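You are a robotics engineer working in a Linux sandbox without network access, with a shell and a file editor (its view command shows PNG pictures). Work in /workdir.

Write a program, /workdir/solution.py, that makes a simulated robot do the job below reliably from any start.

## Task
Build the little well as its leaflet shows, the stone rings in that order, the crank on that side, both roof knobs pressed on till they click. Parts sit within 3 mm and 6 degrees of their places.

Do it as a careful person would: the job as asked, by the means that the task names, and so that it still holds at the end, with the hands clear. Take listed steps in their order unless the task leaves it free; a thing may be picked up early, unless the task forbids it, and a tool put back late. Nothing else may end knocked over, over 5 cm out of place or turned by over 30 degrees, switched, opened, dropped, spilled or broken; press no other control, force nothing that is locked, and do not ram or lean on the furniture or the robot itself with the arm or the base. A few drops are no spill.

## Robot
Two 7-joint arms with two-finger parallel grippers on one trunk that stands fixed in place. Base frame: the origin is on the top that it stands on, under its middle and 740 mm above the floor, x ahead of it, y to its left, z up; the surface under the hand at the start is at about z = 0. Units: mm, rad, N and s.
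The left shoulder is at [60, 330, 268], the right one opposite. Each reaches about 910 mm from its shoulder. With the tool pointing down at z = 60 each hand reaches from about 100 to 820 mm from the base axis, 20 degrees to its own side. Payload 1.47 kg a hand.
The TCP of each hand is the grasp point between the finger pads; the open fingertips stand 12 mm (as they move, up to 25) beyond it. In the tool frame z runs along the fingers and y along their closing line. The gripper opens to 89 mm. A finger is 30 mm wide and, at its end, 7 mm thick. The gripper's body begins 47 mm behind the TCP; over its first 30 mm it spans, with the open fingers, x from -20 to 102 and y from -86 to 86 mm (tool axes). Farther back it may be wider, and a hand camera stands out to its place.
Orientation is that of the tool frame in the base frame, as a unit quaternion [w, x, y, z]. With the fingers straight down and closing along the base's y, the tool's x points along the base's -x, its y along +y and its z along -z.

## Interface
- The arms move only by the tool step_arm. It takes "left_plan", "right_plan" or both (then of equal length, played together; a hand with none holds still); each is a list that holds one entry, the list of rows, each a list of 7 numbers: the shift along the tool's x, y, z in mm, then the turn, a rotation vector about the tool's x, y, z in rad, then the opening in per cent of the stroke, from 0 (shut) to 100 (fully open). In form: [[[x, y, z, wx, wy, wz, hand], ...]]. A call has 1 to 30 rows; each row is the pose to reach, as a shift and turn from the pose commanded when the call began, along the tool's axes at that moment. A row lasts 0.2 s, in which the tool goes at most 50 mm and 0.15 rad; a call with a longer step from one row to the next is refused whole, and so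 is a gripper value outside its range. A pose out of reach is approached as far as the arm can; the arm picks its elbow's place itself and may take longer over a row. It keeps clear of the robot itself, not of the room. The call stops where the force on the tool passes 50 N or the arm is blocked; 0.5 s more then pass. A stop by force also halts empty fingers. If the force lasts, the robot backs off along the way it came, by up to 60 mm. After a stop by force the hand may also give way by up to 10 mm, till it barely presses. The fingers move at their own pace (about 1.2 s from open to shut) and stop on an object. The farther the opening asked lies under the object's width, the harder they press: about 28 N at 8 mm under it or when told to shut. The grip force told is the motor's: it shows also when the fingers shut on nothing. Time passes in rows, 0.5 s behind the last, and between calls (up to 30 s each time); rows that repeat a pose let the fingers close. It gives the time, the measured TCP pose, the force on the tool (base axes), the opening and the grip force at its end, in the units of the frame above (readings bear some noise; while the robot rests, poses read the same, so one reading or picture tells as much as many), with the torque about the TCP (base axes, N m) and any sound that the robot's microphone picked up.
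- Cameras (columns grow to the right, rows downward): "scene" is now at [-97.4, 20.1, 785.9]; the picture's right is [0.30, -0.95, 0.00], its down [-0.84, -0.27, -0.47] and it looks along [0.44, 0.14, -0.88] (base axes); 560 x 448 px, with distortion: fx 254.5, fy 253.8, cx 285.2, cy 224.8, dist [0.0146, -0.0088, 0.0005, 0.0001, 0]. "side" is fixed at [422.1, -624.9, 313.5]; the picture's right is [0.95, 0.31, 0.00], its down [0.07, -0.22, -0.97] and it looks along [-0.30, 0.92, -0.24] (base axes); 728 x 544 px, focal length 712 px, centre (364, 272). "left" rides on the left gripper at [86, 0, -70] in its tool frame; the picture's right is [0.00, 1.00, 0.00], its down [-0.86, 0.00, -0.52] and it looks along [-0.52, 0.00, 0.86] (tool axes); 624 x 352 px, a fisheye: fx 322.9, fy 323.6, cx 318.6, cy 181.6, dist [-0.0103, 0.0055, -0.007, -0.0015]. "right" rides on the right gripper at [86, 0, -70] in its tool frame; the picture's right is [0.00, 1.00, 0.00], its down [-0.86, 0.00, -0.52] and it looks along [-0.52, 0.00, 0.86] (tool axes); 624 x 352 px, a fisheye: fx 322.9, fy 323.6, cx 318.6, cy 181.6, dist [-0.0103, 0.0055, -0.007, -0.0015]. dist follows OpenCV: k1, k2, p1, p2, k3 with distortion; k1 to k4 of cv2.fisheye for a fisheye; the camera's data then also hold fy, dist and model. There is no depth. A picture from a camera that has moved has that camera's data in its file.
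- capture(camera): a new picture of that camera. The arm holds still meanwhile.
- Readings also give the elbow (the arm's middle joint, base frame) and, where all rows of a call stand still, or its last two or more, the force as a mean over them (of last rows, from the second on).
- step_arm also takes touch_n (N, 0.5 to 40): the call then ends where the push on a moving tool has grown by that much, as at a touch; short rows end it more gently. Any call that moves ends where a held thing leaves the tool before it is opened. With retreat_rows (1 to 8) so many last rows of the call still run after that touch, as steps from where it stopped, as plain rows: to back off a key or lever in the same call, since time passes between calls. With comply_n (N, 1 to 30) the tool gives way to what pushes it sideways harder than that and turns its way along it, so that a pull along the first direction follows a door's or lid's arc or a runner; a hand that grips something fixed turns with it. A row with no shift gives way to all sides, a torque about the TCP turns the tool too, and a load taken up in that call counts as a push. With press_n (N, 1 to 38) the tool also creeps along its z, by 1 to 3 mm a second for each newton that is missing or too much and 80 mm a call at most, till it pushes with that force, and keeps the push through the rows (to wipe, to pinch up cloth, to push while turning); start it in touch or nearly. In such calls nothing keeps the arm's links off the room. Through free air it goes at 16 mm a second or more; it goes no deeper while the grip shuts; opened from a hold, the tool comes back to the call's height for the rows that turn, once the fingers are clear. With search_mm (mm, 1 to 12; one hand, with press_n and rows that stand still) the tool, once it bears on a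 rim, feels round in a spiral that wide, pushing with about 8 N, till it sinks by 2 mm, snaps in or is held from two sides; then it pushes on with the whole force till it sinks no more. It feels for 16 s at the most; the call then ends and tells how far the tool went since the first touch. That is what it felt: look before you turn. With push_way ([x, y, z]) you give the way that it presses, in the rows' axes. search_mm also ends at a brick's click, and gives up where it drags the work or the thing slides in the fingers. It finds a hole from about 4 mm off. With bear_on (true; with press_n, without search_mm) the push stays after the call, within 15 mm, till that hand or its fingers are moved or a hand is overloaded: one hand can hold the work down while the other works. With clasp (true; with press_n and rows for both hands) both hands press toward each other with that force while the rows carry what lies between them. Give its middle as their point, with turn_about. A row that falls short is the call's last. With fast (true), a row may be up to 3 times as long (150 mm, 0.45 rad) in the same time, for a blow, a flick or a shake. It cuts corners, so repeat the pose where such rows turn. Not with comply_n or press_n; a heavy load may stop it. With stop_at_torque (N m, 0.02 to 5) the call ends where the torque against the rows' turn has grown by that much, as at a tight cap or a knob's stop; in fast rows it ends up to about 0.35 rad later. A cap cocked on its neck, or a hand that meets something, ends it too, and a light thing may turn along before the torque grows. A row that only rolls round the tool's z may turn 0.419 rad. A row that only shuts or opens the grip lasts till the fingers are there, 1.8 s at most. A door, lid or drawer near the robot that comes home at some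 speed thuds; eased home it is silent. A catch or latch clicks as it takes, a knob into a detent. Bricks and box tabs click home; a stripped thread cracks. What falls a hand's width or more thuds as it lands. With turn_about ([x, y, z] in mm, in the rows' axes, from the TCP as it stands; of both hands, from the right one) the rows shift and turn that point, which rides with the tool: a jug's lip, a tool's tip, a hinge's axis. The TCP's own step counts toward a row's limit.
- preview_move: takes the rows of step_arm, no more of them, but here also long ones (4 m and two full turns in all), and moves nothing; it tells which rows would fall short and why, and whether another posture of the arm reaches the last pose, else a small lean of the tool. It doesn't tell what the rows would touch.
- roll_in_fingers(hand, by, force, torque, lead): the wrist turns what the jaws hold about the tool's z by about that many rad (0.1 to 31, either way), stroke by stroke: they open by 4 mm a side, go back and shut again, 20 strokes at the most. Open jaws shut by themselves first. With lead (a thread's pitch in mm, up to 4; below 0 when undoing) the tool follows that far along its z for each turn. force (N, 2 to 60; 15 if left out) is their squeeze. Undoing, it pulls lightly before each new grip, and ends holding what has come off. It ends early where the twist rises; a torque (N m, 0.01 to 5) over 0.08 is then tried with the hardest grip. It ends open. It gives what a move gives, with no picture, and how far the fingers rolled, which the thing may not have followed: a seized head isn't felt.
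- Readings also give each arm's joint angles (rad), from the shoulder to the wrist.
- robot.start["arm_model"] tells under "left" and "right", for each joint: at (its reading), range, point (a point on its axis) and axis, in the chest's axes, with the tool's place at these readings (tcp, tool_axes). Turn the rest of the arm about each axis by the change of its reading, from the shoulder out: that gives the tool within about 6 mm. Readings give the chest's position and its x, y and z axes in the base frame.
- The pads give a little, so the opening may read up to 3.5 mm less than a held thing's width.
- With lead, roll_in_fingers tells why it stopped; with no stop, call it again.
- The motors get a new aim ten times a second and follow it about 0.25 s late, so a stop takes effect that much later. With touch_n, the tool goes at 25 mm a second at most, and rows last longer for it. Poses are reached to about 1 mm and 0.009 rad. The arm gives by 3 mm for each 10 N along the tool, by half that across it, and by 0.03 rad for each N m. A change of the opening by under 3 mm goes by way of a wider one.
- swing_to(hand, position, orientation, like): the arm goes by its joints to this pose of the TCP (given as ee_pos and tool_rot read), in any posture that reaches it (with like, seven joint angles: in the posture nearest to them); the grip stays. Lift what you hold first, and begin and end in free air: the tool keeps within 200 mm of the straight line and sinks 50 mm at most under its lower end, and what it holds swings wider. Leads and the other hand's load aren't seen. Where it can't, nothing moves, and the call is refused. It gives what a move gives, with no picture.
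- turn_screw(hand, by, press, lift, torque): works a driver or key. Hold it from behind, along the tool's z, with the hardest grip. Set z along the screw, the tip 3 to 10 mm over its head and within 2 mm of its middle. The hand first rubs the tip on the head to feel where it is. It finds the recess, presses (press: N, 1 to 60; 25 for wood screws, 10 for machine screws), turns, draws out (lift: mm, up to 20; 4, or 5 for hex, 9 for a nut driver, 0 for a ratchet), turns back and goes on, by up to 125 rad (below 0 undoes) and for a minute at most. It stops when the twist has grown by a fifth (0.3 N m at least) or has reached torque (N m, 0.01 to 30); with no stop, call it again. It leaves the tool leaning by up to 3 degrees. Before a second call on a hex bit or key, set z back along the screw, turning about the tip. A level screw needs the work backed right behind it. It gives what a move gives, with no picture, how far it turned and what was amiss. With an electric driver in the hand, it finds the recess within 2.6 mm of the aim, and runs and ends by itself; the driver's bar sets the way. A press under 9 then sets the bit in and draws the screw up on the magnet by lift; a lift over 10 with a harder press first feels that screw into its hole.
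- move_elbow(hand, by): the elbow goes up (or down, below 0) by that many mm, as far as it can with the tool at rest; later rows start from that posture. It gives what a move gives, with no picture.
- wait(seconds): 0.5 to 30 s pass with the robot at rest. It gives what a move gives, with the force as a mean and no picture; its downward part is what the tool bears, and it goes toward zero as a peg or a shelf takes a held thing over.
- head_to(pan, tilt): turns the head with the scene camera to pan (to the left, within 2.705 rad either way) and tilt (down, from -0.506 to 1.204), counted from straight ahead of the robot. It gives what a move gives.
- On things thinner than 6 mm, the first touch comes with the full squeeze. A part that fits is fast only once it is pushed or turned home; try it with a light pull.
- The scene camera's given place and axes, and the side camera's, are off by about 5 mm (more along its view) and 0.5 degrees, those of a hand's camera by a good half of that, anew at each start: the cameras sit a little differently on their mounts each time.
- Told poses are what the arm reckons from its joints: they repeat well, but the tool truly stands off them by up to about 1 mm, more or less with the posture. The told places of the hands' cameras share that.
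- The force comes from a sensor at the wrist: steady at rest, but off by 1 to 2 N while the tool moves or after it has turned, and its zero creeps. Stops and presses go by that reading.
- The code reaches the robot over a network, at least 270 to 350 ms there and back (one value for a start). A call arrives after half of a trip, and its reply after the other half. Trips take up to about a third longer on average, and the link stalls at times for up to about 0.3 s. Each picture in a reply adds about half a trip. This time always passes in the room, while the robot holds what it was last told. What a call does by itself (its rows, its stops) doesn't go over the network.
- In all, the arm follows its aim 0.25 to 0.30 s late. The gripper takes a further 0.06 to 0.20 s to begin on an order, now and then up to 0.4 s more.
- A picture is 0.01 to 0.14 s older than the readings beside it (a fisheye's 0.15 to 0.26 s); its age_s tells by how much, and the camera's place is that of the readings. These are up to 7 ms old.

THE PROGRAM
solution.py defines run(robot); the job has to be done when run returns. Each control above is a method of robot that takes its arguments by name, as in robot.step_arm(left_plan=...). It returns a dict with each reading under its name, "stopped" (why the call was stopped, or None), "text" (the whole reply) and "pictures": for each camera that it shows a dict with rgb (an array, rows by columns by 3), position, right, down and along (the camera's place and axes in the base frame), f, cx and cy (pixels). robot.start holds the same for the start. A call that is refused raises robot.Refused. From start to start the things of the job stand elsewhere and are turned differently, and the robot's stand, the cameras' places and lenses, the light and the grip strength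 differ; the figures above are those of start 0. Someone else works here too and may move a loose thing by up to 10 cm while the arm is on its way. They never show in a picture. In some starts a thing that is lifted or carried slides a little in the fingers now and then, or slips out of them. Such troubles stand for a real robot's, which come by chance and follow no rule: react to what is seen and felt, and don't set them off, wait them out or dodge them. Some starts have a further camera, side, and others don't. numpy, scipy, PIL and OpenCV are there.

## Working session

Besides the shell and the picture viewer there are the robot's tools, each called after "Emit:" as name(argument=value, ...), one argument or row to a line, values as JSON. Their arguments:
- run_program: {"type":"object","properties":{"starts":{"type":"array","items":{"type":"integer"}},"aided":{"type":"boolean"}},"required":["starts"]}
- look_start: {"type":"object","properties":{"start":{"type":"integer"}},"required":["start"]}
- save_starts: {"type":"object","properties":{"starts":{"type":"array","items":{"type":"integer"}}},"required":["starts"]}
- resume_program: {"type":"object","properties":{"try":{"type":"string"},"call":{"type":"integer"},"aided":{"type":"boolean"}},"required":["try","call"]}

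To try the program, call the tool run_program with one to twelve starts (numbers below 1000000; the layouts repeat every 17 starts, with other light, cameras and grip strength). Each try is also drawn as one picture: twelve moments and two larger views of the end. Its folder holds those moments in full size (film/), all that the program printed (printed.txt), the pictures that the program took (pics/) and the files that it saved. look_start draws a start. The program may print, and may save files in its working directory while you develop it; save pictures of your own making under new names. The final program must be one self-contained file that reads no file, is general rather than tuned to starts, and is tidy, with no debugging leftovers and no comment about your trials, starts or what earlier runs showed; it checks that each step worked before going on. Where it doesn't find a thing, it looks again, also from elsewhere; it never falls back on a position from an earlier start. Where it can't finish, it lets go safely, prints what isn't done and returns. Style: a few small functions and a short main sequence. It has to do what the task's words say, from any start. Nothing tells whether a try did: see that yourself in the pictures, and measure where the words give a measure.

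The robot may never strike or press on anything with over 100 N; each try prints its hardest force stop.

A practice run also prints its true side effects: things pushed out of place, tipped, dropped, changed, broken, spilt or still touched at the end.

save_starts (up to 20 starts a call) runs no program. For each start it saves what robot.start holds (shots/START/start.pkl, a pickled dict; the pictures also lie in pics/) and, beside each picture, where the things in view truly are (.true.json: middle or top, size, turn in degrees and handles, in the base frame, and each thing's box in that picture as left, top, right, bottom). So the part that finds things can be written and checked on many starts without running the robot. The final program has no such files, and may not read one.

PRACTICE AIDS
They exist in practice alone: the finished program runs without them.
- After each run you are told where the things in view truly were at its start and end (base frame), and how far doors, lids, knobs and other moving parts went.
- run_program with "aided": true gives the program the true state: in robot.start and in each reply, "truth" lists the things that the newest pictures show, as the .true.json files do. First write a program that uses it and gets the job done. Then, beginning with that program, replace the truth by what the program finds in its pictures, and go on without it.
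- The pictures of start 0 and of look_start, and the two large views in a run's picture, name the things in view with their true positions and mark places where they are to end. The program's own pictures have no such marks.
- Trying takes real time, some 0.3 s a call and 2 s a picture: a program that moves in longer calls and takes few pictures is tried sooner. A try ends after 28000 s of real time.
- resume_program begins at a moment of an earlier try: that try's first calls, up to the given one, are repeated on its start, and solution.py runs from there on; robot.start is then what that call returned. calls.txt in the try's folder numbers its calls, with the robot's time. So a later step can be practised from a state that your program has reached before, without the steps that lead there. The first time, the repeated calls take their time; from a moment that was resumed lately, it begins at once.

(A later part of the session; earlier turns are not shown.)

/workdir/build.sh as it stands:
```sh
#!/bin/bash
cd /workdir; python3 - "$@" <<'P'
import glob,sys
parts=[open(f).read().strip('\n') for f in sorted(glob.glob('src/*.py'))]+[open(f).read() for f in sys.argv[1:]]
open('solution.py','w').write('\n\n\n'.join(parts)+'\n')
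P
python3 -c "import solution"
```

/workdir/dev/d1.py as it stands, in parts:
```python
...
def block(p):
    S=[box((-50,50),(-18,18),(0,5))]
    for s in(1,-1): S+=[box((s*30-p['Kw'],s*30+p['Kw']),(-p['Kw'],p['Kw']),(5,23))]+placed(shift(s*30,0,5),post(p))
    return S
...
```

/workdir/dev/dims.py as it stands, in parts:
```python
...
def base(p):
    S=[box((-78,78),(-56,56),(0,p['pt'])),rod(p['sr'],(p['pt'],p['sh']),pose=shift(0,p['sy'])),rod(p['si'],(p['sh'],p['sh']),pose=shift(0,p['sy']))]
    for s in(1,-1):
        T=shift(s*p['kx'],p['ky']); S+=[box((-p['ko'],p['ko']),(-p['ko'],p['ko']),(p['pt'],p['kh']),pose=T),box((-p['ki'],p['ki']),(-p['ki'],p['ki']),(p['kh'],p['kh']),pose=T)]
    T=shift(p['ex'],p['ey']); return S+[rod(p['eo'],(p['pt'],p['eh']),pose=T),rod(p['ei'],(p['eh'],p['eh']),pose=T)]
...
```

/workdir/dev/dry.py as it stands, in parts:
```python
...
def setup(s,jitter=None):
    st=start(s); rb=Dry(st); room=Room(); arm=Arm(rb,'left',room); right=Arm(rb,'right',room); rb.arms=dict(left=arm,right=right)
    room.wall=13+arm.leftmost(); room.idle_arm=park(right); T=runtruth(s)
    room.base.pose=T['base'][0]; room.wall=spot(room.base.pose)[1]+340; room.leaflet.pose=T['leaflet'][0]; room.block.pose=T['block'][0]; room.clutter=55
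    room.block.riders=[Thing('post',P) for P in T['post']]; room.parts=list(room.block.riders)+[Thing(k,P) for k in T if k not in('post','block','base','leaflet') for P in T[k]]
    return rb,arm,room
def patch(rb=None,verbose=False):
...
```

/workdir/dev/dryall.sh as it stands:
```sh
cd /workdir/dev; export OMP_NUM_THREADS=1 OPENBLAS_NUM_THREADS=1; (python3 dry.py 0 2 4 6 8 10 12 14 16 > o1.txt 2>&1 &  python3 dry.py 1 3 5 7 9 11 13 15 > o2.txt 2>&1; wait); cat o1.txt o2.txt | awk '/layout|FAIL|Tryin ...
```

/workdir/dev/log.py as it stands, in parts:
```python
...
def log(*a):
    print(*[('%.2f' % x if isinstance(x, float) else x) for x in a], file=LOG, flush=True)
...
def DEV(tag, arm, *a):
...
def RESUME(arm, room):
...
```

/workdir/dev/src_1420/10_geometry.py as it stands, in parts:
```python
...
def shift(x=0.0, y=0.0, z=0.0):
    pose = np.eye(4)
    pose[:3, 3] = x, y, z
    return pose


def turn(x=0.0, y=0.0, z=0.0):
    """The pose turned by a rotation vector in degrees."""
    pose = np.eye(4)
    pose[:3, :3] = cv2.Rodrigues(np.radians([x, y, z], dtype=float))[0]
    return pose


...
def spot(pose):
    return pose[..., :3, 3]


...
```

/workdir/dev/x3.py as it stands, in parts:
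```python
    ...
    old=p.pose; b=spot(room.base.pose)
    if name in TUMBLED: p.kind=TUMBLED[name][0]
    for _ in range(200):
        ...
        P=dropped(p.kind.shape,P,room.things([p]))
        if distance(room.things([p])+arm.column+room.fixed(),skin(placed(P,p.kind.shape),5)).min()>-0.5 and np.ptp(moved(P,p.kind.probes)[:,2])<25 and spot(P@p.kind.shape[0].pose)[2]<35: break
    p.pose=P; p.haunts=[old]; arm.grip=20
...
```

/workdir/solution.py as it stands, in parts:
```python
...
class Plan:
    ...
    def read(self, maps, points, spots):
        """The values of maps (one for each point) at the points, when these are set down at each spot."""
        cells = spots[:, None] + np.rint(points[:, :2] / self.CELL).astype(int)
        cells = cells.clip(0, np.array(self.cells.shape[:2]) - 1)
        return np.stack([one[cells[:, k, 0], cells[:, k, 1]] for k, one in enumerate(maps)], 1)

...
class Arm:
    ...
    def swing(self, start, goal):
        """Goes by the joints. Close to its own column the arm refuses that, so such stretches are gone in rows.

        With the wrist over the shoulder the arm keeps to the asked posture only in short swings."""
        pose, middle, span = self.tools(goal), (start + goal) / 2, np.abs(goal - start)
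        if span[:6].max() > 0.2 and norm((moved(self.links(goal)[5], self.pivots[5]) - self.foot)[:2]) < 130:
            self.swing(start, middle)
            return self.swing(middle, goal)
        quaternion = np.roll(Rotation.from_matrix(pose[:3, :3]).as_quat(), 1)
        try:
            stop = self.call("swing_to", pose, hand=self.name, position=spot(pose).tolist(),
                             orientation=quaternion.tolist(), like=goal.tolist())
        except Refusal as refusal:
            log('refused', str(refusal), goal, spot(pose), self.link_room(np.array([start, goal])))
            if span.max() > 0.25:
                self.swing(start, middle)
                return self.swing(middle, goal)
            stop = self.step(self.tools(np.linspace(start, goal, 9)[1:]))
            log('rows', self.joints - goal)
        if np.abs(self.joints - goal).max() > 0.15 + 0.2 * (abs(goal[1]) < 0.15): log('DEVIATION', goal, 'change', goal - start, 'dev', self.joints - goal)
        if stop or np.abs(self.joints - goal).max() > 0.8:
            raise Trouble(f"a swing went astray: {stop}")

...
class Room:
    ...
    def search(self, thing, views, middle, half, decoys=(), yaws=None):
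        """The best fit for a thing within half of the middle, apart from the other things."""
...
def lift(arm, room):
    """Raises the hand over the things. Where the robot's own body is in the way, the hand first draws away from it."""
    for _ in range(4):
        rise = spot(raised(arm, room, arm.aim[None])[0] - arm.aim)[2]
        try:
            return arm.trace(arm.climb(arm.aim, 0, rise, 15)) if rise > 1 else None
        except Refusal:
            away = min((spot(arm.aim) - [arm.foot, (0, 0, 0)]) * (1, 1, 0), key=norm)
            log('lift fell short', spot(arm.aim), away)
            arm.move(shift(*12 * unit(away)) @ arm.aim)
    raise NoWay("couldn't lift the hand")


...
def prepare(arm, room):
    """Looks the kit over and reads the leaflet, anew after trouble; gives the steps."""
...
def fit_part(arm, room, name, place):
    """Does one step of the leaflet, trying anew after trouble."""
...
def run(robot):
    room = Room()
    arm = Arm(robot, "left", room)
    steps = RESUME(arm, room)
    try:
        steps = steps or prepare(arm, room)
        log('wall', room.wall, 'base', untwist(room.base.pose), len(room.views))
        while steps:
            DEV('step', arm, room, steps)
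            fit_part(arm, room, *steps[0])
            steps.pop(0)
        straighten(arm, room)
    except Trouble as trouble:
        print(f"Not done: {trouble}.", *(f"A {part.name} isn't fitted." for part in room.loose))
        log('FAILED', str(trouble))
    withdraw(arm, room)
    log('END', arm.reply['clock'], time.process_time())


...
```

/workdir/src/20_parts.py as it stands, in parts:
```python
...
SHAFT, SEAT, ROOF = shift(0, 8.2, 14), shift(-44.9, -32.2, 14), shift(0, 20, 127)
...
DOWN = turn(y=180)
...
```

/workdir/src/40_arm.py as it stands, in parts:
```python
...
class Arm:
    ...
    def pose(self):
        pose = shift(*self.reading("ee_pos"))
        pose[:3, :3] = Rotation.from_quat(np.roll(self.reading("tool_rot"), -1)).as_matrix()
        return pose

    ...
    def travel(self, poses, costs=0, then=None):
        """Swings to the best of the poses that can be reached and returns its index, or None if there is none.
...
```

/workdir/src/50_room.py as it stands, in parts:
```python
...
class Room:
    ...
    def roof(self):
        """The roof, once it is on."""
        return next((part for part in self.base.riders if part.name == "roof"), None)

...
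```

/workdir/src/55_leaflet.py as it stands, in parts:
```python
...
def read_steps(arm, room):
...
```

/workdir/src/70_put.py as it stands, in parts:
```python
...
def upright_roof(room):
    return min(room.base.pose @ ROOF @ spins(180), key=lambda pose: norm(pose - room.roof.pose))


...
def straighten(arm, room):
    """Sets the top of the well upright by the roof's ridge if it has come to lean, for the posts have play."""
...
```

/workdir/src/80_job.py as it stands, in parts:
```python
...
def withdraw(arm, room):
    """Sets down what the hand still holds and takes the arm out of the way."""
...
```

```bash
cd /workdir; ./build.sh dev/log.py; cat > dev/x5.py <<'P'
# dry: straighten, upside-down roof
from dry import *
import traceback
patch()
for s in map(int,sys.argv[1:]):
    rb,arm,room=setup(s); steps=read_steps(arm,room)
    for name,place in steps:
        p=[t for t in room.loose if t.name==name][0]; p.pose=room.base.pose@place.pose; room.base.riders.append(p)
        if p in room.block.riders: room.block.riders.remove(p)
    b=spot(room.base.pose); arm.grip=20
    arm.travel([shift(*b[:2],300)@turn(z=180)@DOWN])
    piv=room.base.pose@ROOF@shift(z=-104)
    room.roof.pose=piv@turn(x=2.8)@inv(piv)@room.roof.pose
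    def mp(room,views): room.roof.pose=upright_roof(room)
    S.measure_posts=mp; S.log=lambda *a: print(*a); rb.width=14
    print('layout',s); rb.minself=1e3
    try: straighten(arm,room); print('ok',rb.minself, rb.calls)
    except Exception: traceback.print_exc()
    withdraw(arm,room)
P
cd dev; export OMP_NUM_THREADS=1 OPENBLAS_NUM_THREADS=1; timeout 200 python3 x5.py 0 1 2 14
```

```text
layout 0
lean 6.887817541181471
lean 0.0
ok 31.99785954965529 15
layout 1
lean 6.8878175411815565
lean 0.0
ok 113.4869122107948 14
layout 2
lean 6.8878175411815
lean 0.0
ok 57.84716625726391 14
layout 14
lean 6.8878175411815
lean 0.0
ok 29.84558960596064 14
```

```bash
cd /workdir/dev; export OMP_NUM_THREADS=1 OPENBLAS_NUM_THREADS=1; sed -e 's/K=int(dice.choice(.*/K=9/' -e 's/TUMBLED\[name\]\[0\]/TUMBLED[name][1]/' -e 's/np.ptp(moved(P,p.kind.probes)\[:,2\])<25 and spot(P@p.kind.shape\[0\].pose)\[2\]<35/spot(P)[2]<2/' x3.py > x6.py; (timeout 280 python3 x6.py 1 2 3 > o1.txt 2>&1 & timeout 280 python3 x6.py 4 5 6 > o2.txt 2>&1; wait); cat o1.txt o2.txt
```

```text
1 layout 8 roof at [  1. 260.  14.] axis [0. 0. 1.] [roof lean 58 c 145] [set down roof [235. -59.] tilt 118] [roof lean 0 c 3] ok 8
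2 layout 14 roof at [ 78. 150.  14.] axis [0. 0. 1.] [roof lean 64 c 132] [set down roof [388.   8.] tilt 64] [roof lean 0 c 0] ok 5
3 layout 13 roof at [ 81. 224.  14.] axis [0. 0. 1.] [roof lean 64 c 133] [set down roof [356. -60.] tilt 64] [roof lean 0 c 1] ok 5
4 layout 12 roof at [155. 205.  14.] axis [0. 0. 1.] [drag roof [-15.    25.98   0.  ] [472.38 435.21  57.68] 0.0 ] [drag roof [ -0. -30.   0.] [463.38 450.8   57.68] 0.0 ] [drag roof [ 7.76 28.98  0.  ] [463.38 432.8   57.68] 0.0 ] [drag roof [ -7.76 -28.98   0.  ] [468.04 450.18  57.68] 0.0 ] [drag roof [ 7.76 28.98  0.  ] [463.38 432.8   57.68] 0.0 ] [drag roof [-30.   0.   0.] [468.04 450.18  57.68] 0.0 ] [drag roof [28.98 -7.76  0.  ] [450.04 450.18  57.68] 0.0 ] [drag roof [ -0. -30.   0.] [467.42 445.52  57.68] 0.0 ] [drag roof [-7.76 28.98  0.  ] [467.42 427.52  57.68] 0.0 ] [drag roof [28.98 -7.76  0.  ] [462.76 444.91  57.68] 0.0 ] [drag roof [-30.   0.   0.] [480.15 440.25  57.68] 0.0 ] [drag roof [15.   25.98  0.  ] [462.15 440.25  57.68] 0.0 ] [drag roof [-28.98  -7.76   0.  ] [471.15 455.84  57.68] 0.0 ] [drag roof [28.98 -7.76  0.  ] [453.76 451.18  57.68] 0.0 ] [drag roof [ -7.76 -28.98   0.  ] [471.15 446.52  57.68] 0.0 ] [drag roof [-7.76 28.98  0.  ] [466.49 429.14  57.68] 0.0 ] [drag roof [  7.76 -28.98   0.  ] [461.83 446.52  57.68] 0.0 ] [drag roof [-21.21  21.21   0.  ] [466.49 429.14  57.68] 0.0 ] [drag roof [25.98 15.    0.  ] [453.76 441.86  57.68] 0.0 ] [drag roof [-28.98  -7.76   0.  ] [469.35 450.86  57.68] 0.0 ] [drag roof [28.98 -7.76  0.  ] [451.97 446.21  57.68] 0.0 ] [drag roof [ -7.76 -28.98   0.  ] [469.35 441.55  57.68] 0.0 ] [drag roof [ 0. 30.  0.] [464.69 424.16  57.68] 0.0 ] [drag roof [ -0. -30.   0.] [464.69 442.16  57.68] 0.0 ] FAILED gave up on the roof
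5 layout 11 roof at [ -8. 235.  14.] axis [0. 0. 1.] [drag roof [30.  0.  0.] [265.04 385.64  59.53] 7.999999999999972 ] [drag roof [-28.98   7.76   0.  ] [286.28 387.51  60.87] 16.0 ] [roof lean 60 c 249] [set down roof [263. -61.] tilt 60] [roof lean 0 c 2] ok 17
6 layout 7 roof at [ 44. 213.  14.] axis [0. 0. 1.] [roof lean 58 c 132] [set down roof [237. -79.] tilt 118] [roof lean 0 c 5] ok 10
```

```bash
cd /workdir; (bash dev/dryall.sh > dev/dryall.out 2>&1 &) ; cat > strip.py <<'P'
import glob, re
text = '\n\n\n'.join(open(f).read().strip('\n') for f in sorted(glob.glob('src/*.py'))) + '\n'
def sub(a, b):
    global text
    assert text.count(a) == 1, (a, text.count(a))
    text = text.replace(a, b)
sub("""    steps = RESUME(arm, room)
    try:
        steps = steps or prepare(arm, room)
""", """    try:
""")
sub("""        while steps:
            DEV('step', arm, room, steps)
            fit_part(arm, room, *steps[0])
            steps.pop(0)
""", """        for name, place in prepare(arm, room):
            fit_part(arm, room, name, place)
""")
sub("        except Refusal as refusal:\n            log(", "        except Refusal:\n            log(")
text = '\n'.join(line for line in text.split('\n')
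                 if not re.search(r"(?<![\w.])(log|DEV)\(|^\s*six = lambda", line))
open('solution.py', 'w').write(text)
P
python3 strip.py; python3 -c "import solution"; python3 -m pyflakes solution.py 2>&1 | head; grep -n "log(\|DEV\|RESUME\|lambda found: untwist" solution.py; wc solution.py; awk 'length>130' solution.py | wc -l; cp solution.py dev/final_try.py; ./build.sh dev/log.py
```

```text
python3.13: No module named pyflakes
345:        tint = np.log(self.rgb + 1) @ np.float32([[1 / 3, 1, 0], [1 / 3, -1, 1], [1 / 3, 0, -1]])
 1881 12135 94944 solution.py
8
```

```bash
cd /workdir; cat > dev/lint.py <<'P'
import ast,sys,builtins,re
src=open(sys.argv[1]).read(); t=ast.parse(src)
top={}
for n in t.body:
    if isinstance(n,(ast.FunctionDef,ast.ClassDef)): top[n.name]=n
    elif isinstance(n,ast.Assign):
        for x in ast.walk(n):
            if isinstance(x,ast.Name) and isinstance(x.ctx,ast.Store): top[x.id]=n
    elif isinstance(n,(ast.Import,ast.ImportFrom)):
        for a in n.names: top[a.asname or a.name]=n
loads={x.id for x in ast.walk(t) if isinstance(x,ast.Name) and isinstance(x.ctx,ast.Load)}
attrs={x.attr for x in ast.walk(t) if isinstance(x,ast.Attribute) and isinstance(x.ctx,ast.Load)}
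print('unused top',[k for k in top if k not in loads])
for c in t.body:
    if isinstance(c,ast.ClassDef):
        print(c.name,'unused methods',[f.name for f in c.body if isinstance(f,ast.FunctionDef) and f.name not in attrs and not f.name.startswith('__')])
print('unused attrs',{x.attr for x in ast.walk(t) if isinstance(x,ast.Attribute) and isinstance(x.ctx,ast.Store)}-attrs)
for f in ast.walk(t):
    if isinstance(f,ast.FunctionDef):
        st={x.id for x in ast.walk(f) if isinstance(x,ast.Name) and isinstance(x.ctx,ast.Store)}|{a.arg for x in ast.walk(f) if isinstance(x,ast.arguments) for a in x.args+x.kwonlyargs+[y for y in (x.vararg,x.kwarg) if y]}|{x.name for x in ast.walk(f) if isinstance(x,ast.ExceptHandler) and x.name}|{x.name for x in ast.walk(f) if isinstance(x,ast.FunctionDef) and x is not f}
        ld={x.id for x in ast.walk(f) if isinstance(x,ast.Name) and isinstance(x.ctx,ast.Load)}
        un=st-ld-{'_','self'}
        if un: print(f.name,'unused',un)
        und=ld-st-set(top)-set(dir(builtins))
        if und: print(f.name,'maybe undefined',und)
        if f.end_lineno-f.lineno>32: print(f.name,'long',f.end_lineno-f.lineno)
P
python3 dev/lint.py dev/final_try.py; awk 'length>130' dev/final_try.py
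```

```text
unused top []
View unused methods []
Edges unused methods []
Plan unused methods []
Trouble unused methods []
Refusal unused methods []
NoWay unused methods []
Missing unused methods []
Arm unused methods []
Thing unused methods []
Room unused methods []
unused attrs set()
fit long 40
line maybe undefined {'step'}
circle maybe undefined {'step'}
motion maybe undefined {'pivot'}
look maybe undefined {'total', 'free', 'pose', 'motion', 'screens', 'views', 'shape'}
route long 33
misses maybe undefined {'seen', 'every', 'spread', 'level'}
                  *(rod(0.65, (-3.5, 3.5), shift(z=22.5) @ turn(y=angle) @ shift(z=9.25) @ ALONG_X) for angle in (-66, -22, 22, 66))],
                 "wood", dots((-60, -40, -20, 0, 20, 40, 60), [0], [10]), 180, Pinch(16, dots((0, 28, -28, 54, -54), [0], [5]), 3)),
           "pail": [KINDS["pail"]._replace(paint="lit tin", probes=dots((-3, 3), (-4, 4), (6, 16)), pinch=Pinch(20, [(0, 0, 16)], 6, ANY_YAW),
GUARD = np.array([(-5, 49, -6, 41), (-5, -49, -6, 41), (0, 75, -54, 32), (0, -75, -54, 32), (-41, 0, -87, 38), (110, 0, -113, 41)])
            can &= (miss < 2) & (self.spare(joints).min(1) > 0.01) & (self.link_room(joints) > margin) & (self.agility(joints) > 0.08)
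        usable = ((k, joints) for _, k, joints in offers if self.follow(joints[None], [poses[k], *straight(poses[k], ends[k], 20)]))
    merit = (rooms.mean(2) + rooms.min(2)).sum(0) - (part.kind.shape[0].kind == "rod") * abs(ways @ (part.pose @ part.kind.shape[0].pose)[:3, 2])
        again = [shift(*moved(pose, kind.pinch.points[0])) @ turn(z=heading(pose @ turn(y=-90))) @ slanted for pose in poses[lying]]
```

```bash
sleep 420; cd /workdir; cat dev/dryall.out; tail -n 2 dev/o1.txt dev/o2.txt; grep -c layout dev/o1.txt dev/o2.txt
```

```text
==> dev/o1.txt <==
   grey ring swings 2 room 26 cpu 8.1
   cream ring swings 3 room 26 cpu 7.5

==> dev/o2.txt <==
   knob swings 3 room 51 cpu 12.2
   knob swings 4 room 23 cpu 8.5
dev/o1.txt:7
dev/o2.txt:6
```

```bash
cd /workdir; cat dev/dryall.out; tail -n 2 dev/o1.txt dev/o2.txt; grep -c layout dev/o1.txt dev/o2.txt; pgrep -af dry.py
```

```text
== layout 0
   knob swings 4 room 58 cpu 10.9
== layout 2
   grey ring swings 3 room 36 cpu 9.6
   cream ring swings 5 room 22 cpu 9.3
   knob swings 2 room 59 cpu 11.1
== layout 4
   grey ring swings 3 room 26 cpu 10.1
   post swings 3 room 16 cpu 2.3
   knob swings 4 room 48 cpu 12.9
== layout 6
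   grey ring swings 3 room 40 cpu 10.2
   knob swings 4 room 35 cpu 11.9
== layout 8
   grey ring swings 2 room 36 cpu 9.5
   knob swings 3 room 51 cpu 12.1
== layout 10
   grey ring swings 2 room 46 cpu 9.3
   knob swings 4 room 58 cpu 11.7
== layout 12
   grey ring swings 6 room 17 cpu 9.0
   knob swings 4 room 51 cpu 11.4
== layout 14
   knob swings 4 room 86 cpu 11.4
== layout 16
   knob swings 4 room 47 cpu 10.7
== layout 1
   grey ring swings 3 room 74 cpu 9.4
   cream ring swings 3 room 21 cpu 5.0
   knob swings 4 room 62 cpu 12.3
== layout 3
   knob swings 2 room 55 cpu 11.4
== layout 5
   grey ring swings 2 room 37 cpu 9.3
   cream ring swings 6 room 20 cpu 9.1
   knob swings 4 room 65 cpu 12.1
== layout 7
   grey ring swings 3 room 40 cpu 9.8
   post swings 5 room 19 cpu 2.5
   knob swings 3 room 60 cpu 12.5
== layout 9
   grey ring swings 2 room 29 cpu 10.0
   knob swings 4 room 51 cpu 12.0
== layout 11
   grey ring swings 2 room 36 cpu 9.9
   red ring swings 7 room 23 cpu 16.0
   knob swings 3 room 51 cpu 12.2
== layout 13
   grey ring swings 8 room 28 cpu 10.1
   knob swings 2 room 60 cpu 9.8
== layout 15
   knob swings 4 room 60 cpu 9.7
   knob swings 4 room 14 cpu 6.8
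==> dev/o1.txt <==
   knob swings 4 room 47 cpu 10.7
   knob swings 4 room 61 cpu 6.4

==> dev/o2.txt <==
   knob swings 4 room 60 cpu 9.7
   knob swings 4 room 14 cpu 6.8
dev/o1.txt:9
dev/o2.txt:8
```

```bash
cd /workdir; ./build.sh dev/log.py; cp -r src dev/src_1706
```

```text
(no output)
```

Emit:
run_program(
  starts=[170,171,172,173,174,175,176,177,178,179,180,181],
)

```text
start 170: the program ran to its end; ended at 747 s after 395 calls; force stops 0; side effects: none; picture: runs/038_start170/film.png
truly, at the start (base frame, mm): grey stone ring middle [373.0, -25.0, 6.0], turned 173.0 degrees; cream stone ring middle [77.0, 188.0, 6.0], turned -173.0 degrees; grey stone ring middle [67.0, 102.0, 6.0], turned -135.0 degrees; red stone ring middle [233.0, -111.0, 6.0], turned 172.0 degrees; well post middle [196.0, 310.0, 84.0], turned 178.0 degrees; well post middle [256.0, 308.0, 84.0], turned 178.0 degrees; windlass middle [357.0, 243.0, 6.0], turned -116.0 degrees; tie beam middle [433.0, 152.0, 5.0], turned 91.0 degrees; well roof middle [273.0, 395.0, 18.0], turned 168.0 degrees; toy pail middle [178.0, -6.0, 17.0], turned -168.0 degrees; roof knob middle [114.0, -41.0, 9.0], turned 174.0 degrees; roof knob middle [392.0, 130.0, 9.0], turned 166.0 degrees; burner cap middle [406.0, -235.0, 7.0], turned 90.0 degrees; well leaflet middle [574.0, 80.0, 133.0], turned -93.0 degrees; burner crown middle [406.0, -325.0, 11.0], turned -20.0 degrees; post block middle [226.0, 303.0, 12.0], turned 88.0 degrees
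truly, at the end (base frame, mm): grey stone ring middle [245.0, 150.0, 20.0], turned -156.0 degrees; cream stone ring middle [244.0, 149.0, 32.0], turned -31.0 degrees; grey stone ring middle [245.0, 150.0, 44.0], turned -105.0 degrees; red stone ring middle [245.0, 150.0, 56.0], turned -143.0 degrees; well post middle [250.0, 202.0, 92.0], turned -90.0 degrees; well post middle [250.0, 98.0, 92.0], turned -90.0 degrees; windlass middle [250.0, 139.0, 94.0], turned -90.0 degrees; tie beam middle [257.0, 150.0, 131.0], turned 90.0 degrees; well roof middle [256.0, 150.0, 146.0], turned 90.0 degrees; toy pail middle [204.0, 194.0, 31.0], turned -91.0 degrees; roof knob middle [256.0, 98.0, 173.0], turned -126.0 degrees; roof knob middle [256.0, 202.0, 173.0], turned 76.0 degrees; gas ring middle [296.0, -490.0, 42.0], turned -90.0 degrees; burner crown middle [406.0, -325.0, 11.0], turned -20.0 degrees; pan support middle [251.0, -275.0, 25.0], turned 92.0 degrees; post block middle [226.0, 303.0, 12.0], turned 88.0 degrees

start 171: the program ran to its end; ended at 713 s after 361 calls; force stops 0; side effects: none; picture: runs/038_start171/film.png
truly, at the start (base frame, mm): grey stone ring middle [268.0, 329.0, 6.0], turned 140.0 degrees; cream stone ring middle [81.0, 432.0, 6.0], turned -7.0 degrees; grey stone ring middle [398.0, 460.0, 6.0], turned -6.0 degrees; red stone ring middle [126.0, 646.0, 6.0], turned -107.0 degrees; well post middle [271.0, 723.0, 84.0], turned 176.0 degrees; well post middle [331.0, 719.0, 84.0], turned 176.0 degrees; windlass middle [429.0, 578.0, 6.0], turned -62.0 degrees; tie beam middle [257.0, 842.0, 5.0], turned 13.0 degrees; well roof middle [419.0, 812.0, 18.0], turned 8.0 degrees; toy pail middle [384.0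, 322.0, 17.0], turned -105.0 degrees; roof knob middle [431.0, 704.0, 9.0], turned 125.0 degrees; roof knob middle [500.0, 475.0, 9.0], turned 139.0 degrees; gas ring middle [346.0, -40.0, 42.0], turned -90.0 degrees; burner crown middle [456.0, 125.0, 11.0], turned -20.0 degrees; pan support middle [301.0, 175.0, 25.0], turned 92.0 degrees; gas ring leaflet middle [630.0, -40.0, 133.0], turned -90.0 degrees
truly, at the end (base frame, mm): grey stone ring middle [294.0, 600.0, 44.0], turned -175.0 degrees; cream stone ring middle [294.0, 600.0, 32.0], turned -69.0 degrees; grey stone ring middle [294.0, 601.0, 20.0], turned -21.0 degrees; red stone ring middle [294.0, 600.0, 56.0], turned -136.0 degrees; well post middle [300.0, 549.0, 92.0], turned -90.0 degrees; well post middle [300.0, 652.0, 92.0], turned -90.0 degrees; windlass middle [299.0, 590.0, 94.0], turned -90.0 degrees; tie beam middle [307.0, 601.0, 131.0], turned -90.0 degrees; well roof middle [306.0, 601.0, 146.0], turned 90.0 degrees; toy pail middle [254.0, 645.0, 31.0], turned 90.0 degrees; roof knob middle [306.0, 652.0, 173.0], turned 34.0 degrees; roof knob middle [306.0, 549.0, 173.0], turned -146.0 degrees; tall peg middle [370.0, -443.0, 62.0], turned 90.0 degrees; tall peg middle [282.0, -443.0, 62.0], turned 90.0 degrees; short peg middle [326.0, -443.0, 41.0], turned 90.0 degrees; short peg middle [414.0, -443.0, 41.0], turned 90.0 degrees

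start 172: the program ran to its end; ended at 940 s after 449 calls; force stops 0; side effects: none; picture: runs/038_start172/film.png
truly, at the start (base frame, mm): grey stone ring middle [375.0, 60.0, 6.0], turned -15.0 degrees; cream stone ring middle [170.0, 302.0, 6.0], turned -48.0 degrees; grey stone ring middle [413.0, -27.0, 6.0], turned 144.0 degrees; red stone ring middle [174.0, 96.0, 6.0], turned -31.0 degrees; well post middle [268.0, 327.0, 84.0], turned -171.0 degrees; well post middle [328.0, 336.0, 84.0], turned -171.0 degrees; windlass middle [442.0, 204.0, 6.0], turned -96.0 degrees; tie beam middle [451.0, 362.0, 5.0], turned -177.0 degrees; well roof middle [419.0, 452.0, 18.0], turned 14.0 degrees; toy pail middle [491.0, 50.0, 17.0], turned 3.0 degrees; roof knob middle [482.0, -21.0, 9.0], turned 129.0 degrees; roof knob middle [372.0, 194.0, 9.0], turned 6.0 degrees; burner cap middle [456.0, -185.0, 7.0], turned 90.0 degrees; burner crown middle [456.0, -275.0, 11.0], turned -20.0 degrees; pan support middle [301.0, -225.0, 25.0], turned 92.0 degrees; well leaflet middle [630.0, 200.0, 133.0], turned -90.0 degrees
truly, at the end (base frame, mm): grey stone ring middle [294.0, 200.0, 20.0], turned 0.0 degrees; cream stone ring middle [294.0, 200.0, 32.0], turned -62.0 degrees; grey stone ring middle [294.0, 200.0, 44.0], turned 173.0 degrees; red stone ring middle [294.0, 200.0, 56.0], turned -1.0 degrees; well post middle [300.0, 148.0, 92.0], turned -90.0 degrees; well post middle [299.0, 252.0, 92.0], turned -91.0 degrees; windlass middle [300.0, 189.0, 94.0], turned -89.0 degrees; tie beam middle [307.0, 199.0, 131.0], turned 90.0 degrees; well roof middle [306.0, 201.0, 146.0], turned -90.0 degrees; toy pail middle [254.0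, 244.0, 31.0], turned 90.0 degrees; roof knob middle [306.0, 252.0, 173.0], turned -126.0 degrees; roof knob middle [306.0, 148.0, 173.0], turned 97.0 degrees; gas ring middle [346.0, -440.0, 42.0], turned -90.0 degrees; post block middle [299.0, 325.0, 12.0], turned 99.0 degrees; well base middle [286.0, 200.0, 30.0], turned -90.0 degrees; pan support middle [301.0, -225.0, 25.0], turned 92.0 degrees
Trying anew: touched something on the way to the knob

start 173: the program ran to its end; ended at 692 s after 369 calls; force stops 0; side effects: none; picture: runs/038_start173/film.png
truly, at the start (base frame, mm): grey stone ring middle [278.0, -135.0, 6.0], turned -48.0 degrees; cream stone ring middle [263.0, -24.0, 6.0], turned 38.0 degrees; grey stone ring middle [103.0, 43.0, 6.0], turned 83.0 degrees; red stone ring middle [116.0, -133.0, 6.0], turned -90.0 degrees; well post middle [200.0, 332.0, 84.0], turned 173.0 degrees; well post middle [260.0, 325.0, 84.0], turned 173.0 degrees; windlass middle [380.0, 72.0, 6.0], turned -77.0 degrees; tie beam middle [181.0, 399.0, 5.0], turned 0.0 degrees; well roof middle [391.0, 324.0, 18.0], turned -102.0 degrees; toy pail middle [425.0, -41.0, 17.0], turned -54.0 degrees; roof knob middle [126.0, 121.0, 9.0], turned -34.0 degrees; roof knob middle [475.0, -133.0, 9.0], turned -55.0 degrees; well leaflet middle [568.0, 146.0, 133.0], turned -87.0 degrees; burner cap middle [406.0, -235.0, 7.0], turned 90.0 degrees; burner crown middle [406.0, -325.0, 11.0], turned -20.0 degrees; pan support middle [251.0, -275.0, 25.0], turned 92.0 degrees
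truly, at the end (base frame, mm): grey stone ring middle [244.0, 150.0, 20.0], turned -3.0 degrees; cream stone ring middle [244.0, 150.0, 32.0], turned 68.0 degrees; grey stone ring middle [245.0, 150.0, 44.0], turned 112.0 degrees; red stone ring middle [244.0, 150.0, 56.0], turned -15.0 degrees; well post middle [250.0, 202.0, 92.0], turned -90.0 degrees; well post middle [250.0, 98.0, 92.0], turned -90.0 degrees; windlass middle [250.0, 139.0, 94.0], turned -90.0 degrees; tie beam middle [257.0, 149.0, 131.0], turned -90.0 degrees; well roof middle [256.0, 149.0, 146.0], turned -90.0 degrees; toy pail middle [205.0, 195.0, 31.0], turned 89.0 degrees; roof knob middle [256.0, 98.0, 173.0], turned -64.0 degrees; roof knob middle [256.0, 202.0, 173.0], turned 49.0 degrees; gas ring middle [296.0, -490.0, 42.0], turned -90.0 degrees; burner crown middle [406.0, -325.0, 11.0], turned -20.0 degrees; pan support middle [251.0, -275.0, 25.0], turned 92.0 degrees; post block middle [229.0, 323.0, 12.0], turned 83.0 degrees

start 174: the program ran to its end; ended at 769 s after 387 calls; force stops 0; side effects: none; picture: runs/038_start174/film.png
truly, at the start (base frame, mm): grey stone ring middle [260.0, 63.0, 6.0], turned -99.0 degrees; cream stone ring middle [136.0, 224.0, 6.0], turned 173.0 degrees; grey stone ring middle [458.0, -31.0, 6.0], turned 145.0 degrees; red stone ring middle [361.0, -31.0, 6.0], turned 111.0 degrees; well post middle [181.0, 345.0, 84.0], turned 164.0 degrees; well post middle [239.0, 328.0, 84.0], turned 164.0 degrees; windlass middle [434.0, 108.0, 6.0], turned -103.0 degrees; tie beam middle [425.0, 290.0, 5.0], turned 11.0 degrees; well roof middle [413.0, 441.0, 18.0], turned 149.0 degrees; toy pail middle [141.0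, -9.0, 17.0], turned 71.0 degrees; roof knob middle [463.0, -113.0, 9.0], turned -179.0 degrees; roof knob middle [166.0, 78.0, 9.0], turned -96.0 degrees; well leaflet middle [618.0, 203.0, 133.0], turned -92.0 degrees; well base middle [286.0, 200.0, 30.0], turned -90.0 degrees; burner cap middle [456.0, -185.0, 7.0], turned 90.0 degrees; post block middle [208.0, 331.0, 12.0], turned 74.0 degrees
truly, at the end (base frame, mm): grey stone ring middle [295.0, 201.0, 20.0], turned -69.0 degrees; cream stone ring middle [295.0, 200.0, 32.0], turned -52.0 degrees; grey stone ring middle [295.0, 200.0, 44.0], turned 175.0 degrees; red stone ring middle [295.0, 200.0, 56.0], turned 138.0 degrees; well post middle [300.0, 252.0, 92.0], turned -90.0 degrees; well post middle [300.0, 148.0, 92.0], turned -90.0 degrees; windlass middle [299.0, 189.0, 94.0], turned -90.0 degrees; tie beam middle [307.0, 199.0, 131.0], turned -90.0 degrees; well roof middle [307.0, 199.0, 146.0], turned 90.0 degrees; toy pail middle [254.0, 245.0, 31.0], turned 90.0 degrees; roof knob middle [306.0, 148.0, 173.0], turned -134.0 degrees; roof knob middle [306.0, 252.0, 173.0], turned 10.0 degrees; gas ring middle [346.0, -440.0, 42.0], turned -90.0 degrees; well base middle [286.0, 200.0, 30.0], turned -90.0 degrees; post block middle [208.0, 330.0, 12.0], turned 74.0 degrees; pan support middle [301.0, -225.0, 25.0], turned 92.0 degrees
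Trying anew: touched something on the way to the grey ring

start 175: the program ran to its end; ended at 1345 s after 575 calls; force stops 0; side effects: none; picture: runs/038_start175/film.png
truly, at the start (base frame, mm): grey stone ring middle [491.0, -50.0, 6.0], turned 48.0 degrees; cream stone ring middle [160.0, 348.0, 6.0], turned 8.0 degrees; grey stone ring middle [423.0, 337.0, 6.0], turned 42.0 degrees; red stone ring middle [187.0, 40.0, 6.0], turned -28.0 degrees; well post middle [271.0, 352.0, 84.0], turned -171.0 degrees; well post middle [331.0, 361.0, 84.0], turned -171.0 degrees; windlass middle [437.0, 114.0, 6.0], turned -90.0 degrees; tie beam middle [380.0, 218.0, 5.0], turned 87.0 degrees; well roof middle [371.0, 461.0, 18.0], turned -29.0 degrees; toy pail middle [290.0, 56.0, 17.0], turned -83.0 degrees; roof knob middle [330.0, 63.0, 9.0], turned 178.0 degrees; roof knob middle [344.0, 10.0, 9.0], turned 54.0 degrees; burner cap middle [456.0, -185.0, 7.0], turned 90.0 degrees; well leaflet middle [592.0, 288.0, 133.0], turned -86.0 degrees; pan support middle [301.0, -225.0, 25.0], turned 92.0 degrees; well base middle [286.0, 200.0, 30.0], turned -90.0 degrees
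truly, at the end (base frame, mm): grey stone ring middle [295.0, 201.0, 20.0], turned 63.0 degrees; cream stone ring middle [294.0, 200.0, 32.0], turned 23.0 degrees; grey stone ring middle [294.0, 200.0, 44.0], turned 12.0 degrees; red stone ring middle [294.0, 201.0, 56.0], turned 14.0 degrees; well post middle [299.0, 148.0, 92.0], turned -90.0 degrees; well post middle [300.0, 252.0, 92.0], turned -90.0 degrees; windlass middle [301.0, 189.0, 94.0], turned -90.0 degrees; tie beam middle [307.0, 199.0, 131.0], turned 90.0 degrees; well roof middle [306.0, 200.0, 146.0], turned -90.0 degrees; toy pail middle [254.0, 244.0, 31.0], turned -90.0 degrees; roof knob middle [306.0, 252.0, 173.0], turned -137.0 degrees; roof knob middle [306.0, 148.0, 173.0], turned -6.0 degrees; gas ring middle [346.0, -440.0, 42.0], turned -90.0 degrees; post block middle [302.0, 350.0, 12.0], turned 98.0 degrees; well base middle [286.0, 200.0, 30.0], turned -90.0 degrees; pan support middle [301.0, -225.0, 25.0], turned 92.0 degrees
Trying anew: the red ring slipped out of the fingers
Trying anew: the post slipped out of the fingers
Trying anew: the post slipped out of the fingers
Trying anew: the roof slipped out of the fingers

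start 176: the program ran to its end; ended at 810 s after 423 calls; force stops 0; side effects: none; picture: runs/038_start176/film.png
truly, at the start (base frame, mm): grey stone ring middle [194.0, -45.0, 6.0], turned 20.0 degrees; cream stone ring middle [122.0, 42.0, 6.0], turned 27.0 degrees; grey stone ring middle [310.0, -25.0, 6.0], turned 81.0 degrees; red stone ring middle [328.0, -111.0, 6.0], turned -36.0 degrees; well post middle [202.0, 336.0, 84.0], turned -174.0 degrees; well post middle [262.0, 342.0, 84.0], turned -174.0 degrees; windlass middle [435.0, 150.0, 6.0], turned -80.0 degrees; tie beam middle [363.0, 171.0, 5.0], turned -73.0 degrees; well roof middle [381.0, 331.0, 18.0], turned -96.0 degrees; toy pail middle [198.0, -112.0, 17.0], turned 94.0 degrees; roof knob middle [66.0, -102.0, 9.0], turned 84.0 degrees; roof knob middle [452.0, -90.0, 9.0], turned 109.0 degrees; burner cap middle [406.0, -235.0, 7.0], turned 90.0 degrees; well leaflet middle [581.0, 141.0, 133.0], turned -92.0 degrees; well base middle [236.0, 150.0, 30.0], turned -90.0 degrees; pan support middle [251.0, -275.0, 25.0], turned 92.0 degrees
truly, at the end (base frame, mm): grey stone ring middle [245.0, 149.0, 44.0], turned 95.0 degrees; cream stone ring middle [245.0, 149.0, 32.0], turned 58.0 degrees; grey stone ring middle [245.0, 149.0, 20.0], turned -70.0 degrees; red stone ring middle [245.0, 149.0, 56.0], turned 9.0 degrees; well post middle [250.0, 202.0, 92.0], turned -90.0 degrees; well post middle [250.0, 98.0, 92.0], turned -90.0 degrees; windlass middle [250.0, 139.0, 94.0], turned -90.0 degrees; tie beam middle [257.0, 150.0, 131.0], turned -90.0 degrees; well roof middle [257.0, 150.0, 146.0], turned -90.0 degrees; toy pail middle [205.0, 194.0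, 31.0], turned 91.0 degrees; roof knob middle [256.0, 203.0, 173.0], turned 114.0 degrees; roof knob middle [256.0, 98.0, 173.0], turned 153.0 degrees; gas ring middle [296.0, -490.0, 42.0], turned -90.0 degrees; burner crown middle [406.0, -325.0, 11.0], turned -20.0 degrees; pan support middle [251.0, -275.0, 25.0], turned 92.0 degrees; post block middle [233.0, 333.0, 12.0], turned 96.0 degrees
Trying anew: touched something on the way to the grey ring

start 177: the program ran to its end; ended at 689 s after 360 calls; force stops 0; side effects: none; picture: runs/038_start177/film.png
truly, at the start (base frame, mm): grey stone ring middle [290.0, -53.0, 6.0], turned 5.0 degrees; cream stone ring middle [97.0, 123.0, 6.0], turned -33.0 degrees; grey stone ring middle [338.0, 138.0, 6.0], turned -91.0 degrees; red stone ring middle [120.0, -113.0, 6.0], turned 173.0 degrees; well post middle [177.0, 277.0, 84.0], turned -179.0 degrees; well post middle [237.0, 278.0, 84.0], turned -179.0 degrees; windlass middle [396.0, 144.0, 6.0], turned -90.0 degrees; tie beam middle [447.0, 160.0, 5.0], turned 88.0 degrees; well roof middle [267.0, 383.0, 18.0], turned 20.0 degrees; toy pail middle [436.0, -53.0, 17.0], turned 63.0 degrees; roof knob middle [337.0, 31.0, 9.0], turned -166.0 degrees; roof knob middle [378.0, -16.0, 9.0], turned 145.0 degrees; well leaflet middle [580.0, 150.0, 133.0], turned -90.0 degrees; burner cap middle [406.0, -235.0, 7.0], turned 90.0 degrees; well base middle [236.0, 150.0, 30.0], turned -90.0 degrees; post block middle [207.0, 271.0, 12.0], turned 91.0 degrees
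truly, at the end (base frame, mm): grey stone ring middle [244.0, 150.0, 20.0], turned 49.0 degrees; cream stone ring middle [244.0, 150.0, 32.0], turned -32.0 degrees; grey stone ring middle [244.0, 149.0, 44.0], turned -90.0 degrees; red stone ring middle [244.0, 150.0, 56.0], turned -127.0 degrees; well post middle [250.0, 202.0, 92.0], turned -90.0 degrees; well post middle [250.0, 98.0, 92.0], turned -90.0 degrees; windlass middle [250.0, 138.0, 94.0], turned -90.0 degrees; tie beam middle [257.0, 150.0, 131.0], turned 90.0 degrees; well roof middle [257.0, 149.0, 146.0], turned -90.0 degrees; toy pail middle [204.0, 194.0, 31.0], turned -90.0 degrees; roof knob middle [256.0, 98.0, 173.0], turned 14.0 degrees; roof knob middle [256.0, 202.0, 173.0], turned -110.0 degrees; gas ring middle [296.0, -490.0, 42.0], turned -90.0 degrees; burner crown middle [406.0, -325.0, 11.0], turned -20.0 degrees; pan support middle [251.0, -275.0, 25.0], turned 92.0 degrees; post block middle [207.0, 271.0, 12.0], turned 91.0 degrees

start 178: the program ran to its end; ended at 786 s after 399 calls; force stops 0; side effects: none; picture: runs/038_start178/film.png
truly, at the start (base frame, mm): grey stone ring middle [406.0, 0.0, 6.0], turned 177.0 degrees; cream stone ring middle [209.0, 71.0, 6.0], turned -123.0 degrees; grey stone ring middle [437.0, -87.0, 6.0], turned -94.0 degrees; red stone ring middle [128.0, 48.0, 6.0], turned -176.0 degrees; well post middle [330.0, 346.0, 84.0], turned 178.0 degrees; well post middle [390.0, 344.0, 84.0], turned 178.0 degrees; windlass middle [453.0, 248.0, 6.0], turned -97.0 degrees; tie beam middle [392.0, 185.0, 5.0], turned 93.0 degrees; well roof middle [274.0, 450.0, 18.0], turned -9.0 degrees; toy pail middle [299.0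, 16.0, 17.0], turned -119.0 degrees; roof knob middle [380.0, -70.0, 9.0], turned -13.0 degrees; roof knob middle [352.0, 71.0, 9.0], turned -70.0 degrees; post block middle [360.0, 339.0, 12.0], turned 88.0 degrees; well base middle [286.0, 200.0, 30.0], turned -90.0 degrees; burner cap middle [456.0, -185.0, 7.0], turned 90.0 degrees; pan support middle [301.0, -225.0, 25.0], turned 92.0 degrees
truly, at the end (base frame, mm): grey stone ring middle [295.0, 200.0, 20.0], turned -168.0 degrees; cream stone ring middle [295.0, 200.0, 32.0], turned -92.0 degrees; grey stone ring middle [295.0, 200.0, 44.0], turned -77.0 degrees; red stone ring middle [294.0, 200.0, 56.0], turned -114.0 degrees; well post middle [300.0, 148.0, 92.0], turned -89.0 degrees; well post middle [300.0, 252.0, 92.0], turned -90.0 degrees; windlass middle [300.0, 189.0, 94.0], turned -90.0 degrees; tie beam middle [307.0, 200.0, 131.0], turned 90.0 degrees; well roof middle [307.0, 200.0, 146.0], turned -90.0 degrees; toy pail middle [255.0, 245.0, 31.0], turned 90.0 degrees; roof knob middle [306.0, 252.0, 173.0], turned -88.0 degrees; roof knob middle [306.0, 148.0, 173.0], turned -40.0 degrees; gas ring middle [346.0, -440.0, 42.0], turned -90.0 degrees; post block middle [359.0, 339.0, 12.0], turned 88.0 degrees; well base middle [286.0, 200.0, 30.0], turned -90.0 degrees; pan support middle [301.0, -225.0, 25.0], turned 92.0 degrees
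Trying anew: the grey ring isn't between the fingers
Trying anew: the red ring slipped out of the fingers

start 179: the program ran to its end; ended at 735 s after 371 calls; force stops 0; side effects: none; picture: runs/038_start179/film.png
truly, at the start (base frame, mm): grey stone ring middle [386.0, -2.0, 6.0], turned 102.0 degrees; cream stone ring middle [121.0, 8.0, 6.0], turned -17.0 degrees; grey stone ring middle [298.0, 19.0, 6.0], turned -71.0 degrees; red stone ring middle [216.0, -83.0, 6.0], turned 117.0 degrees; well post middle [200.0, 313.0, 84.0], turned -178.0 degrees; well post middle [260.0, 315.0, 84.0], turned -178.0 degrees; windlass middle [397.0, 144.0, 6.0], turned -90.0 degrees; tie beam middle [325.0, 239.0, 5.0], turned 89.0 degrees; well roof middle [375.0, 386.0, 18.0], turned -164.0 degrees; toy pail middle [414.0, 267.0, 17.0], turned 82.0 degrees; roof knob middle [138.0, 66.0, 9.0], turned 52.0 degrees; roof knob middle [154.0, -142.0, 9.0], turned -78.0 degrees; well leaflet middle [575.0, 156.0, 133.0], turned -91.0 degrees; post block middle [231.0, 308.0, 12.0], turned 92.0 degrees; burner cap middle [406.0, -235.0, 7.0], turned 90.0 degrees; well base middle [236.0, 150.0, 30.0], turned -90.0 degrees
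truly, at the end (base frame, mm): grey stone ring middle [244.0, 149.0, 20.0], turned 131.0 degrees; cream stone ring middle [244.0, 150.0, 32.0], turned 29.0 degrees; grey stone ring middle [245.0, 150.0, 44.0], turned 153.0 degrees; red stone ring middle [245.0, 150.0, 56.0], turned 164.0 degrees; well post middle [250.0, 202.0, 92.0], turned -90.0 degrees; well post middle [250.0, 98.0, 92.0], turned -90.0 degrees; windlass middle [250.0, 139.0, 94.0], turned -90.0 degrees; tie beam middle [257.0, 150.0, 131.0], turned 90.0 degrees; well roof middle [256.0, 150.0, 146.0], turned 90.0 degrees; toy pail middle [203.0, 196.0, 31.0], turned -90.0 degrees; roof knob middle [256.0, 202.0, 173.0], turned 157.0 degrees; roof knob middle [256.0, 98.0, 173.0], turned -3.0 degrees; gas ring middle [296.0, -490.0, 42.0], turned -90.0 degrees; burner crown middle [406.0, -325.0, 11.0], turned -20.0 degrees; pan support middle [251.0, -275.0, 25.0], turned 92.0 degrees; post block middle [231.0, 308.0, 12.0], turned 92.0 degrees

start 180: the program ran to its end; ended at 850 s after 431 calls; force stops 0; side effects: none; picture: runs/038_start180/film.png
truly, at the start (base frame, mm): grey stone ring middle [465.0, 11.0, 6.0], turned -56.0 degrees; cream stone ring middle [120.0, 94.0, 6.0], turned -15.0 degrees; grey stone ring middle [276.0, 40.0, 6.0], turned -65.0 degrees; red stone ring middle [329.0, -62.0, 6.0], turned -82.0 degrees; well post middle [196.0, 372.0, 84.0], turned -177.0 degrees; well post middle [256.0, 375.0, 84.0], turned -177.0 degrees; windlass middle [449.0, 208.0, 6.0], turned -89.0 degrees; tie beam middle [502.0, 178.0, 5.0], turned -86.0 degrees; well roof middle [358.0, 382.0, 18.0], turned 86.0 degrees; toy pail middle [411.0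, 104.0, 17.0], turned -141.0 degrees; roof knob middle [196.0, -12.0, 9.0], turned 93.0 degrees; roof knob middle [385.0, 284.0, 9.0], turned -148.0 degrees; burner cap middle [456.0, -185.0, 7.0], turned 90.0 degrees; burner crown middle [456.0, -275.0, 11.0], turned -20.0 degrees; pan support middle [301.0, -225.0, 25.0], turned 92.0 degrees; well base middle [286.0, 200.0, 30.0], turned -90.0 degrees
truly, at the end (base frame, mm): grey stone ring middle [294.0, 200.0, 20.0], turned -42.0 degrees; cream stone ring middle [294.0, 200.0, 32.0], turned 30.0 degrees; grey stone ring middle [294.0, 200.0, 44.0], turned -29.0 degrees; red stone ring middle [294.0, 200.0, 56.0], turned -55.0 degrees; well post middle [300.0, 252.0, 92.0], turned -90.0 degrees; well post middle [300.0, 148.0, 92.0], turned -90.0 degrees; windlass middle [300.0, 188.0, 94.0], turned -90.0 degrees; tie beam middle [307.0, 201.0, 131.0], turned -90.0 degrees; well roof middle [307.0, 201.0, 146.0], turned 90.0 degrees; toy pail middle [254.0, 245.0, 31.0], turned -90.0 degrees; roof knob middle [306.0, 252.0, 173.0], turned 47.0 degrees; roof knob middle [306.0, 148.0, 173.0], turned 167.0 degrees; gas ring middle [346.0, -440.0, 42.0], turned -90.0 degrees; well base middle [286.0, 200.0, 30.0], turned -90.0 degrees; pan support middle [301.0, -225.0, 25.0], turned 92.0 degrees; post block middle [226.0, 368.0, 12.0], turned 93.0 degrees
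Trying anew: the grey ring slipped out of the fingers

start 181: the program ran to its end; ended at 771 s after 373 calls; force stops 0; side effects: none; picture: runs/038_start181/film.png
truly, at the start (base frame, mm): grey stone ring middle [359.0, -66.0, 6.0], turned -22.0 degrees; cream stone ring middle [160.0, 195.0, 6.0], turned -56.0 degrees; grey stone ring middle [335.0, 54.0, 6.0], turned 84.0 degrees; red stone ring middle [38.0, 93.0, 6.0], turned -11.0 degrees; well post middle [237.0, 330.0, 84.0], turned -176.0 degrees; well post middle [297.0, 334.0, 84.0], turned -176.0 degrees; windlass middle [432.0, 212.0, 6.0], turned -60.0 degrees; tie beam middle [436.0, 310.0, 5.0], turned 176.0 degrees; well roof middle [222.0, 428.0, 18.0], turned -17.0 degrees; toy pail middle [242.0, 15.0, 17.0], turned -59.0 degrees; roof knob middle [191.0, 98.0, 9.0], turned 128.0 degrees; roof knob middle [401.0, 18.0, 9.0], turned -67.0 degrees; post block middle [267.0, 326.0, 12.0], turned 94.0 degrees; burner cap middle [456.0, -185.0, 7.0], turned 90.0 degrees; well leaflet middle [638.0, 188.0, 133.0], turned -89.0 degrees; well base middle [286.0, 200.0, 30.0], turned -90.0 degrees
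truly, at the end (base frame, mm): grey stone ring middle [294.0, 200.0, 20.0], turned 8.0 degrees; cream stone ring middle [295.0, 200.0, 32.0], turned -56.0 degrees; grey stone ring middle [294.0, 200.0, 44.0], turned 100.0 degrees; red stone ring middle [295.0, 200.0, 56.0], turned 48.0 degrees; well post middle [300.0, 252.0, 92.0], turned -90.0 degrees; well post middle [300.0, 148.0, 92.0], turned -90.0 degrees; windlass middle [300.0, 189.0, 94.0], turned -90.0 degrees; tie beam middle [307.0, 199.0, 131.0], turned 90.0 degrees; well roof middle [307.0, 200.0, 146.0], turned -90.0 degrees; toy pail middle [254.0, 245.0, 31.0], turned -90.0 degrees; roof knob middle [306.0, 148.0, 173.0], turned -157.0 degrees; roof knob middle [306.0, 252.0, 173.0], turned -156.0 degrees; gas ring middle [346.0, -440.0, 42.0], turned -90.0 degrees; post block middle [268.0, 326.0, 12.0], turned 94.0 degrees; well base middle [286.0, 200.0, 30.0], turned -90.0 degrees; pan support middle [301.0, -225.0, 25.0], turned 92.0 degrees
Trying anew: the roof isn't between the fingers
```

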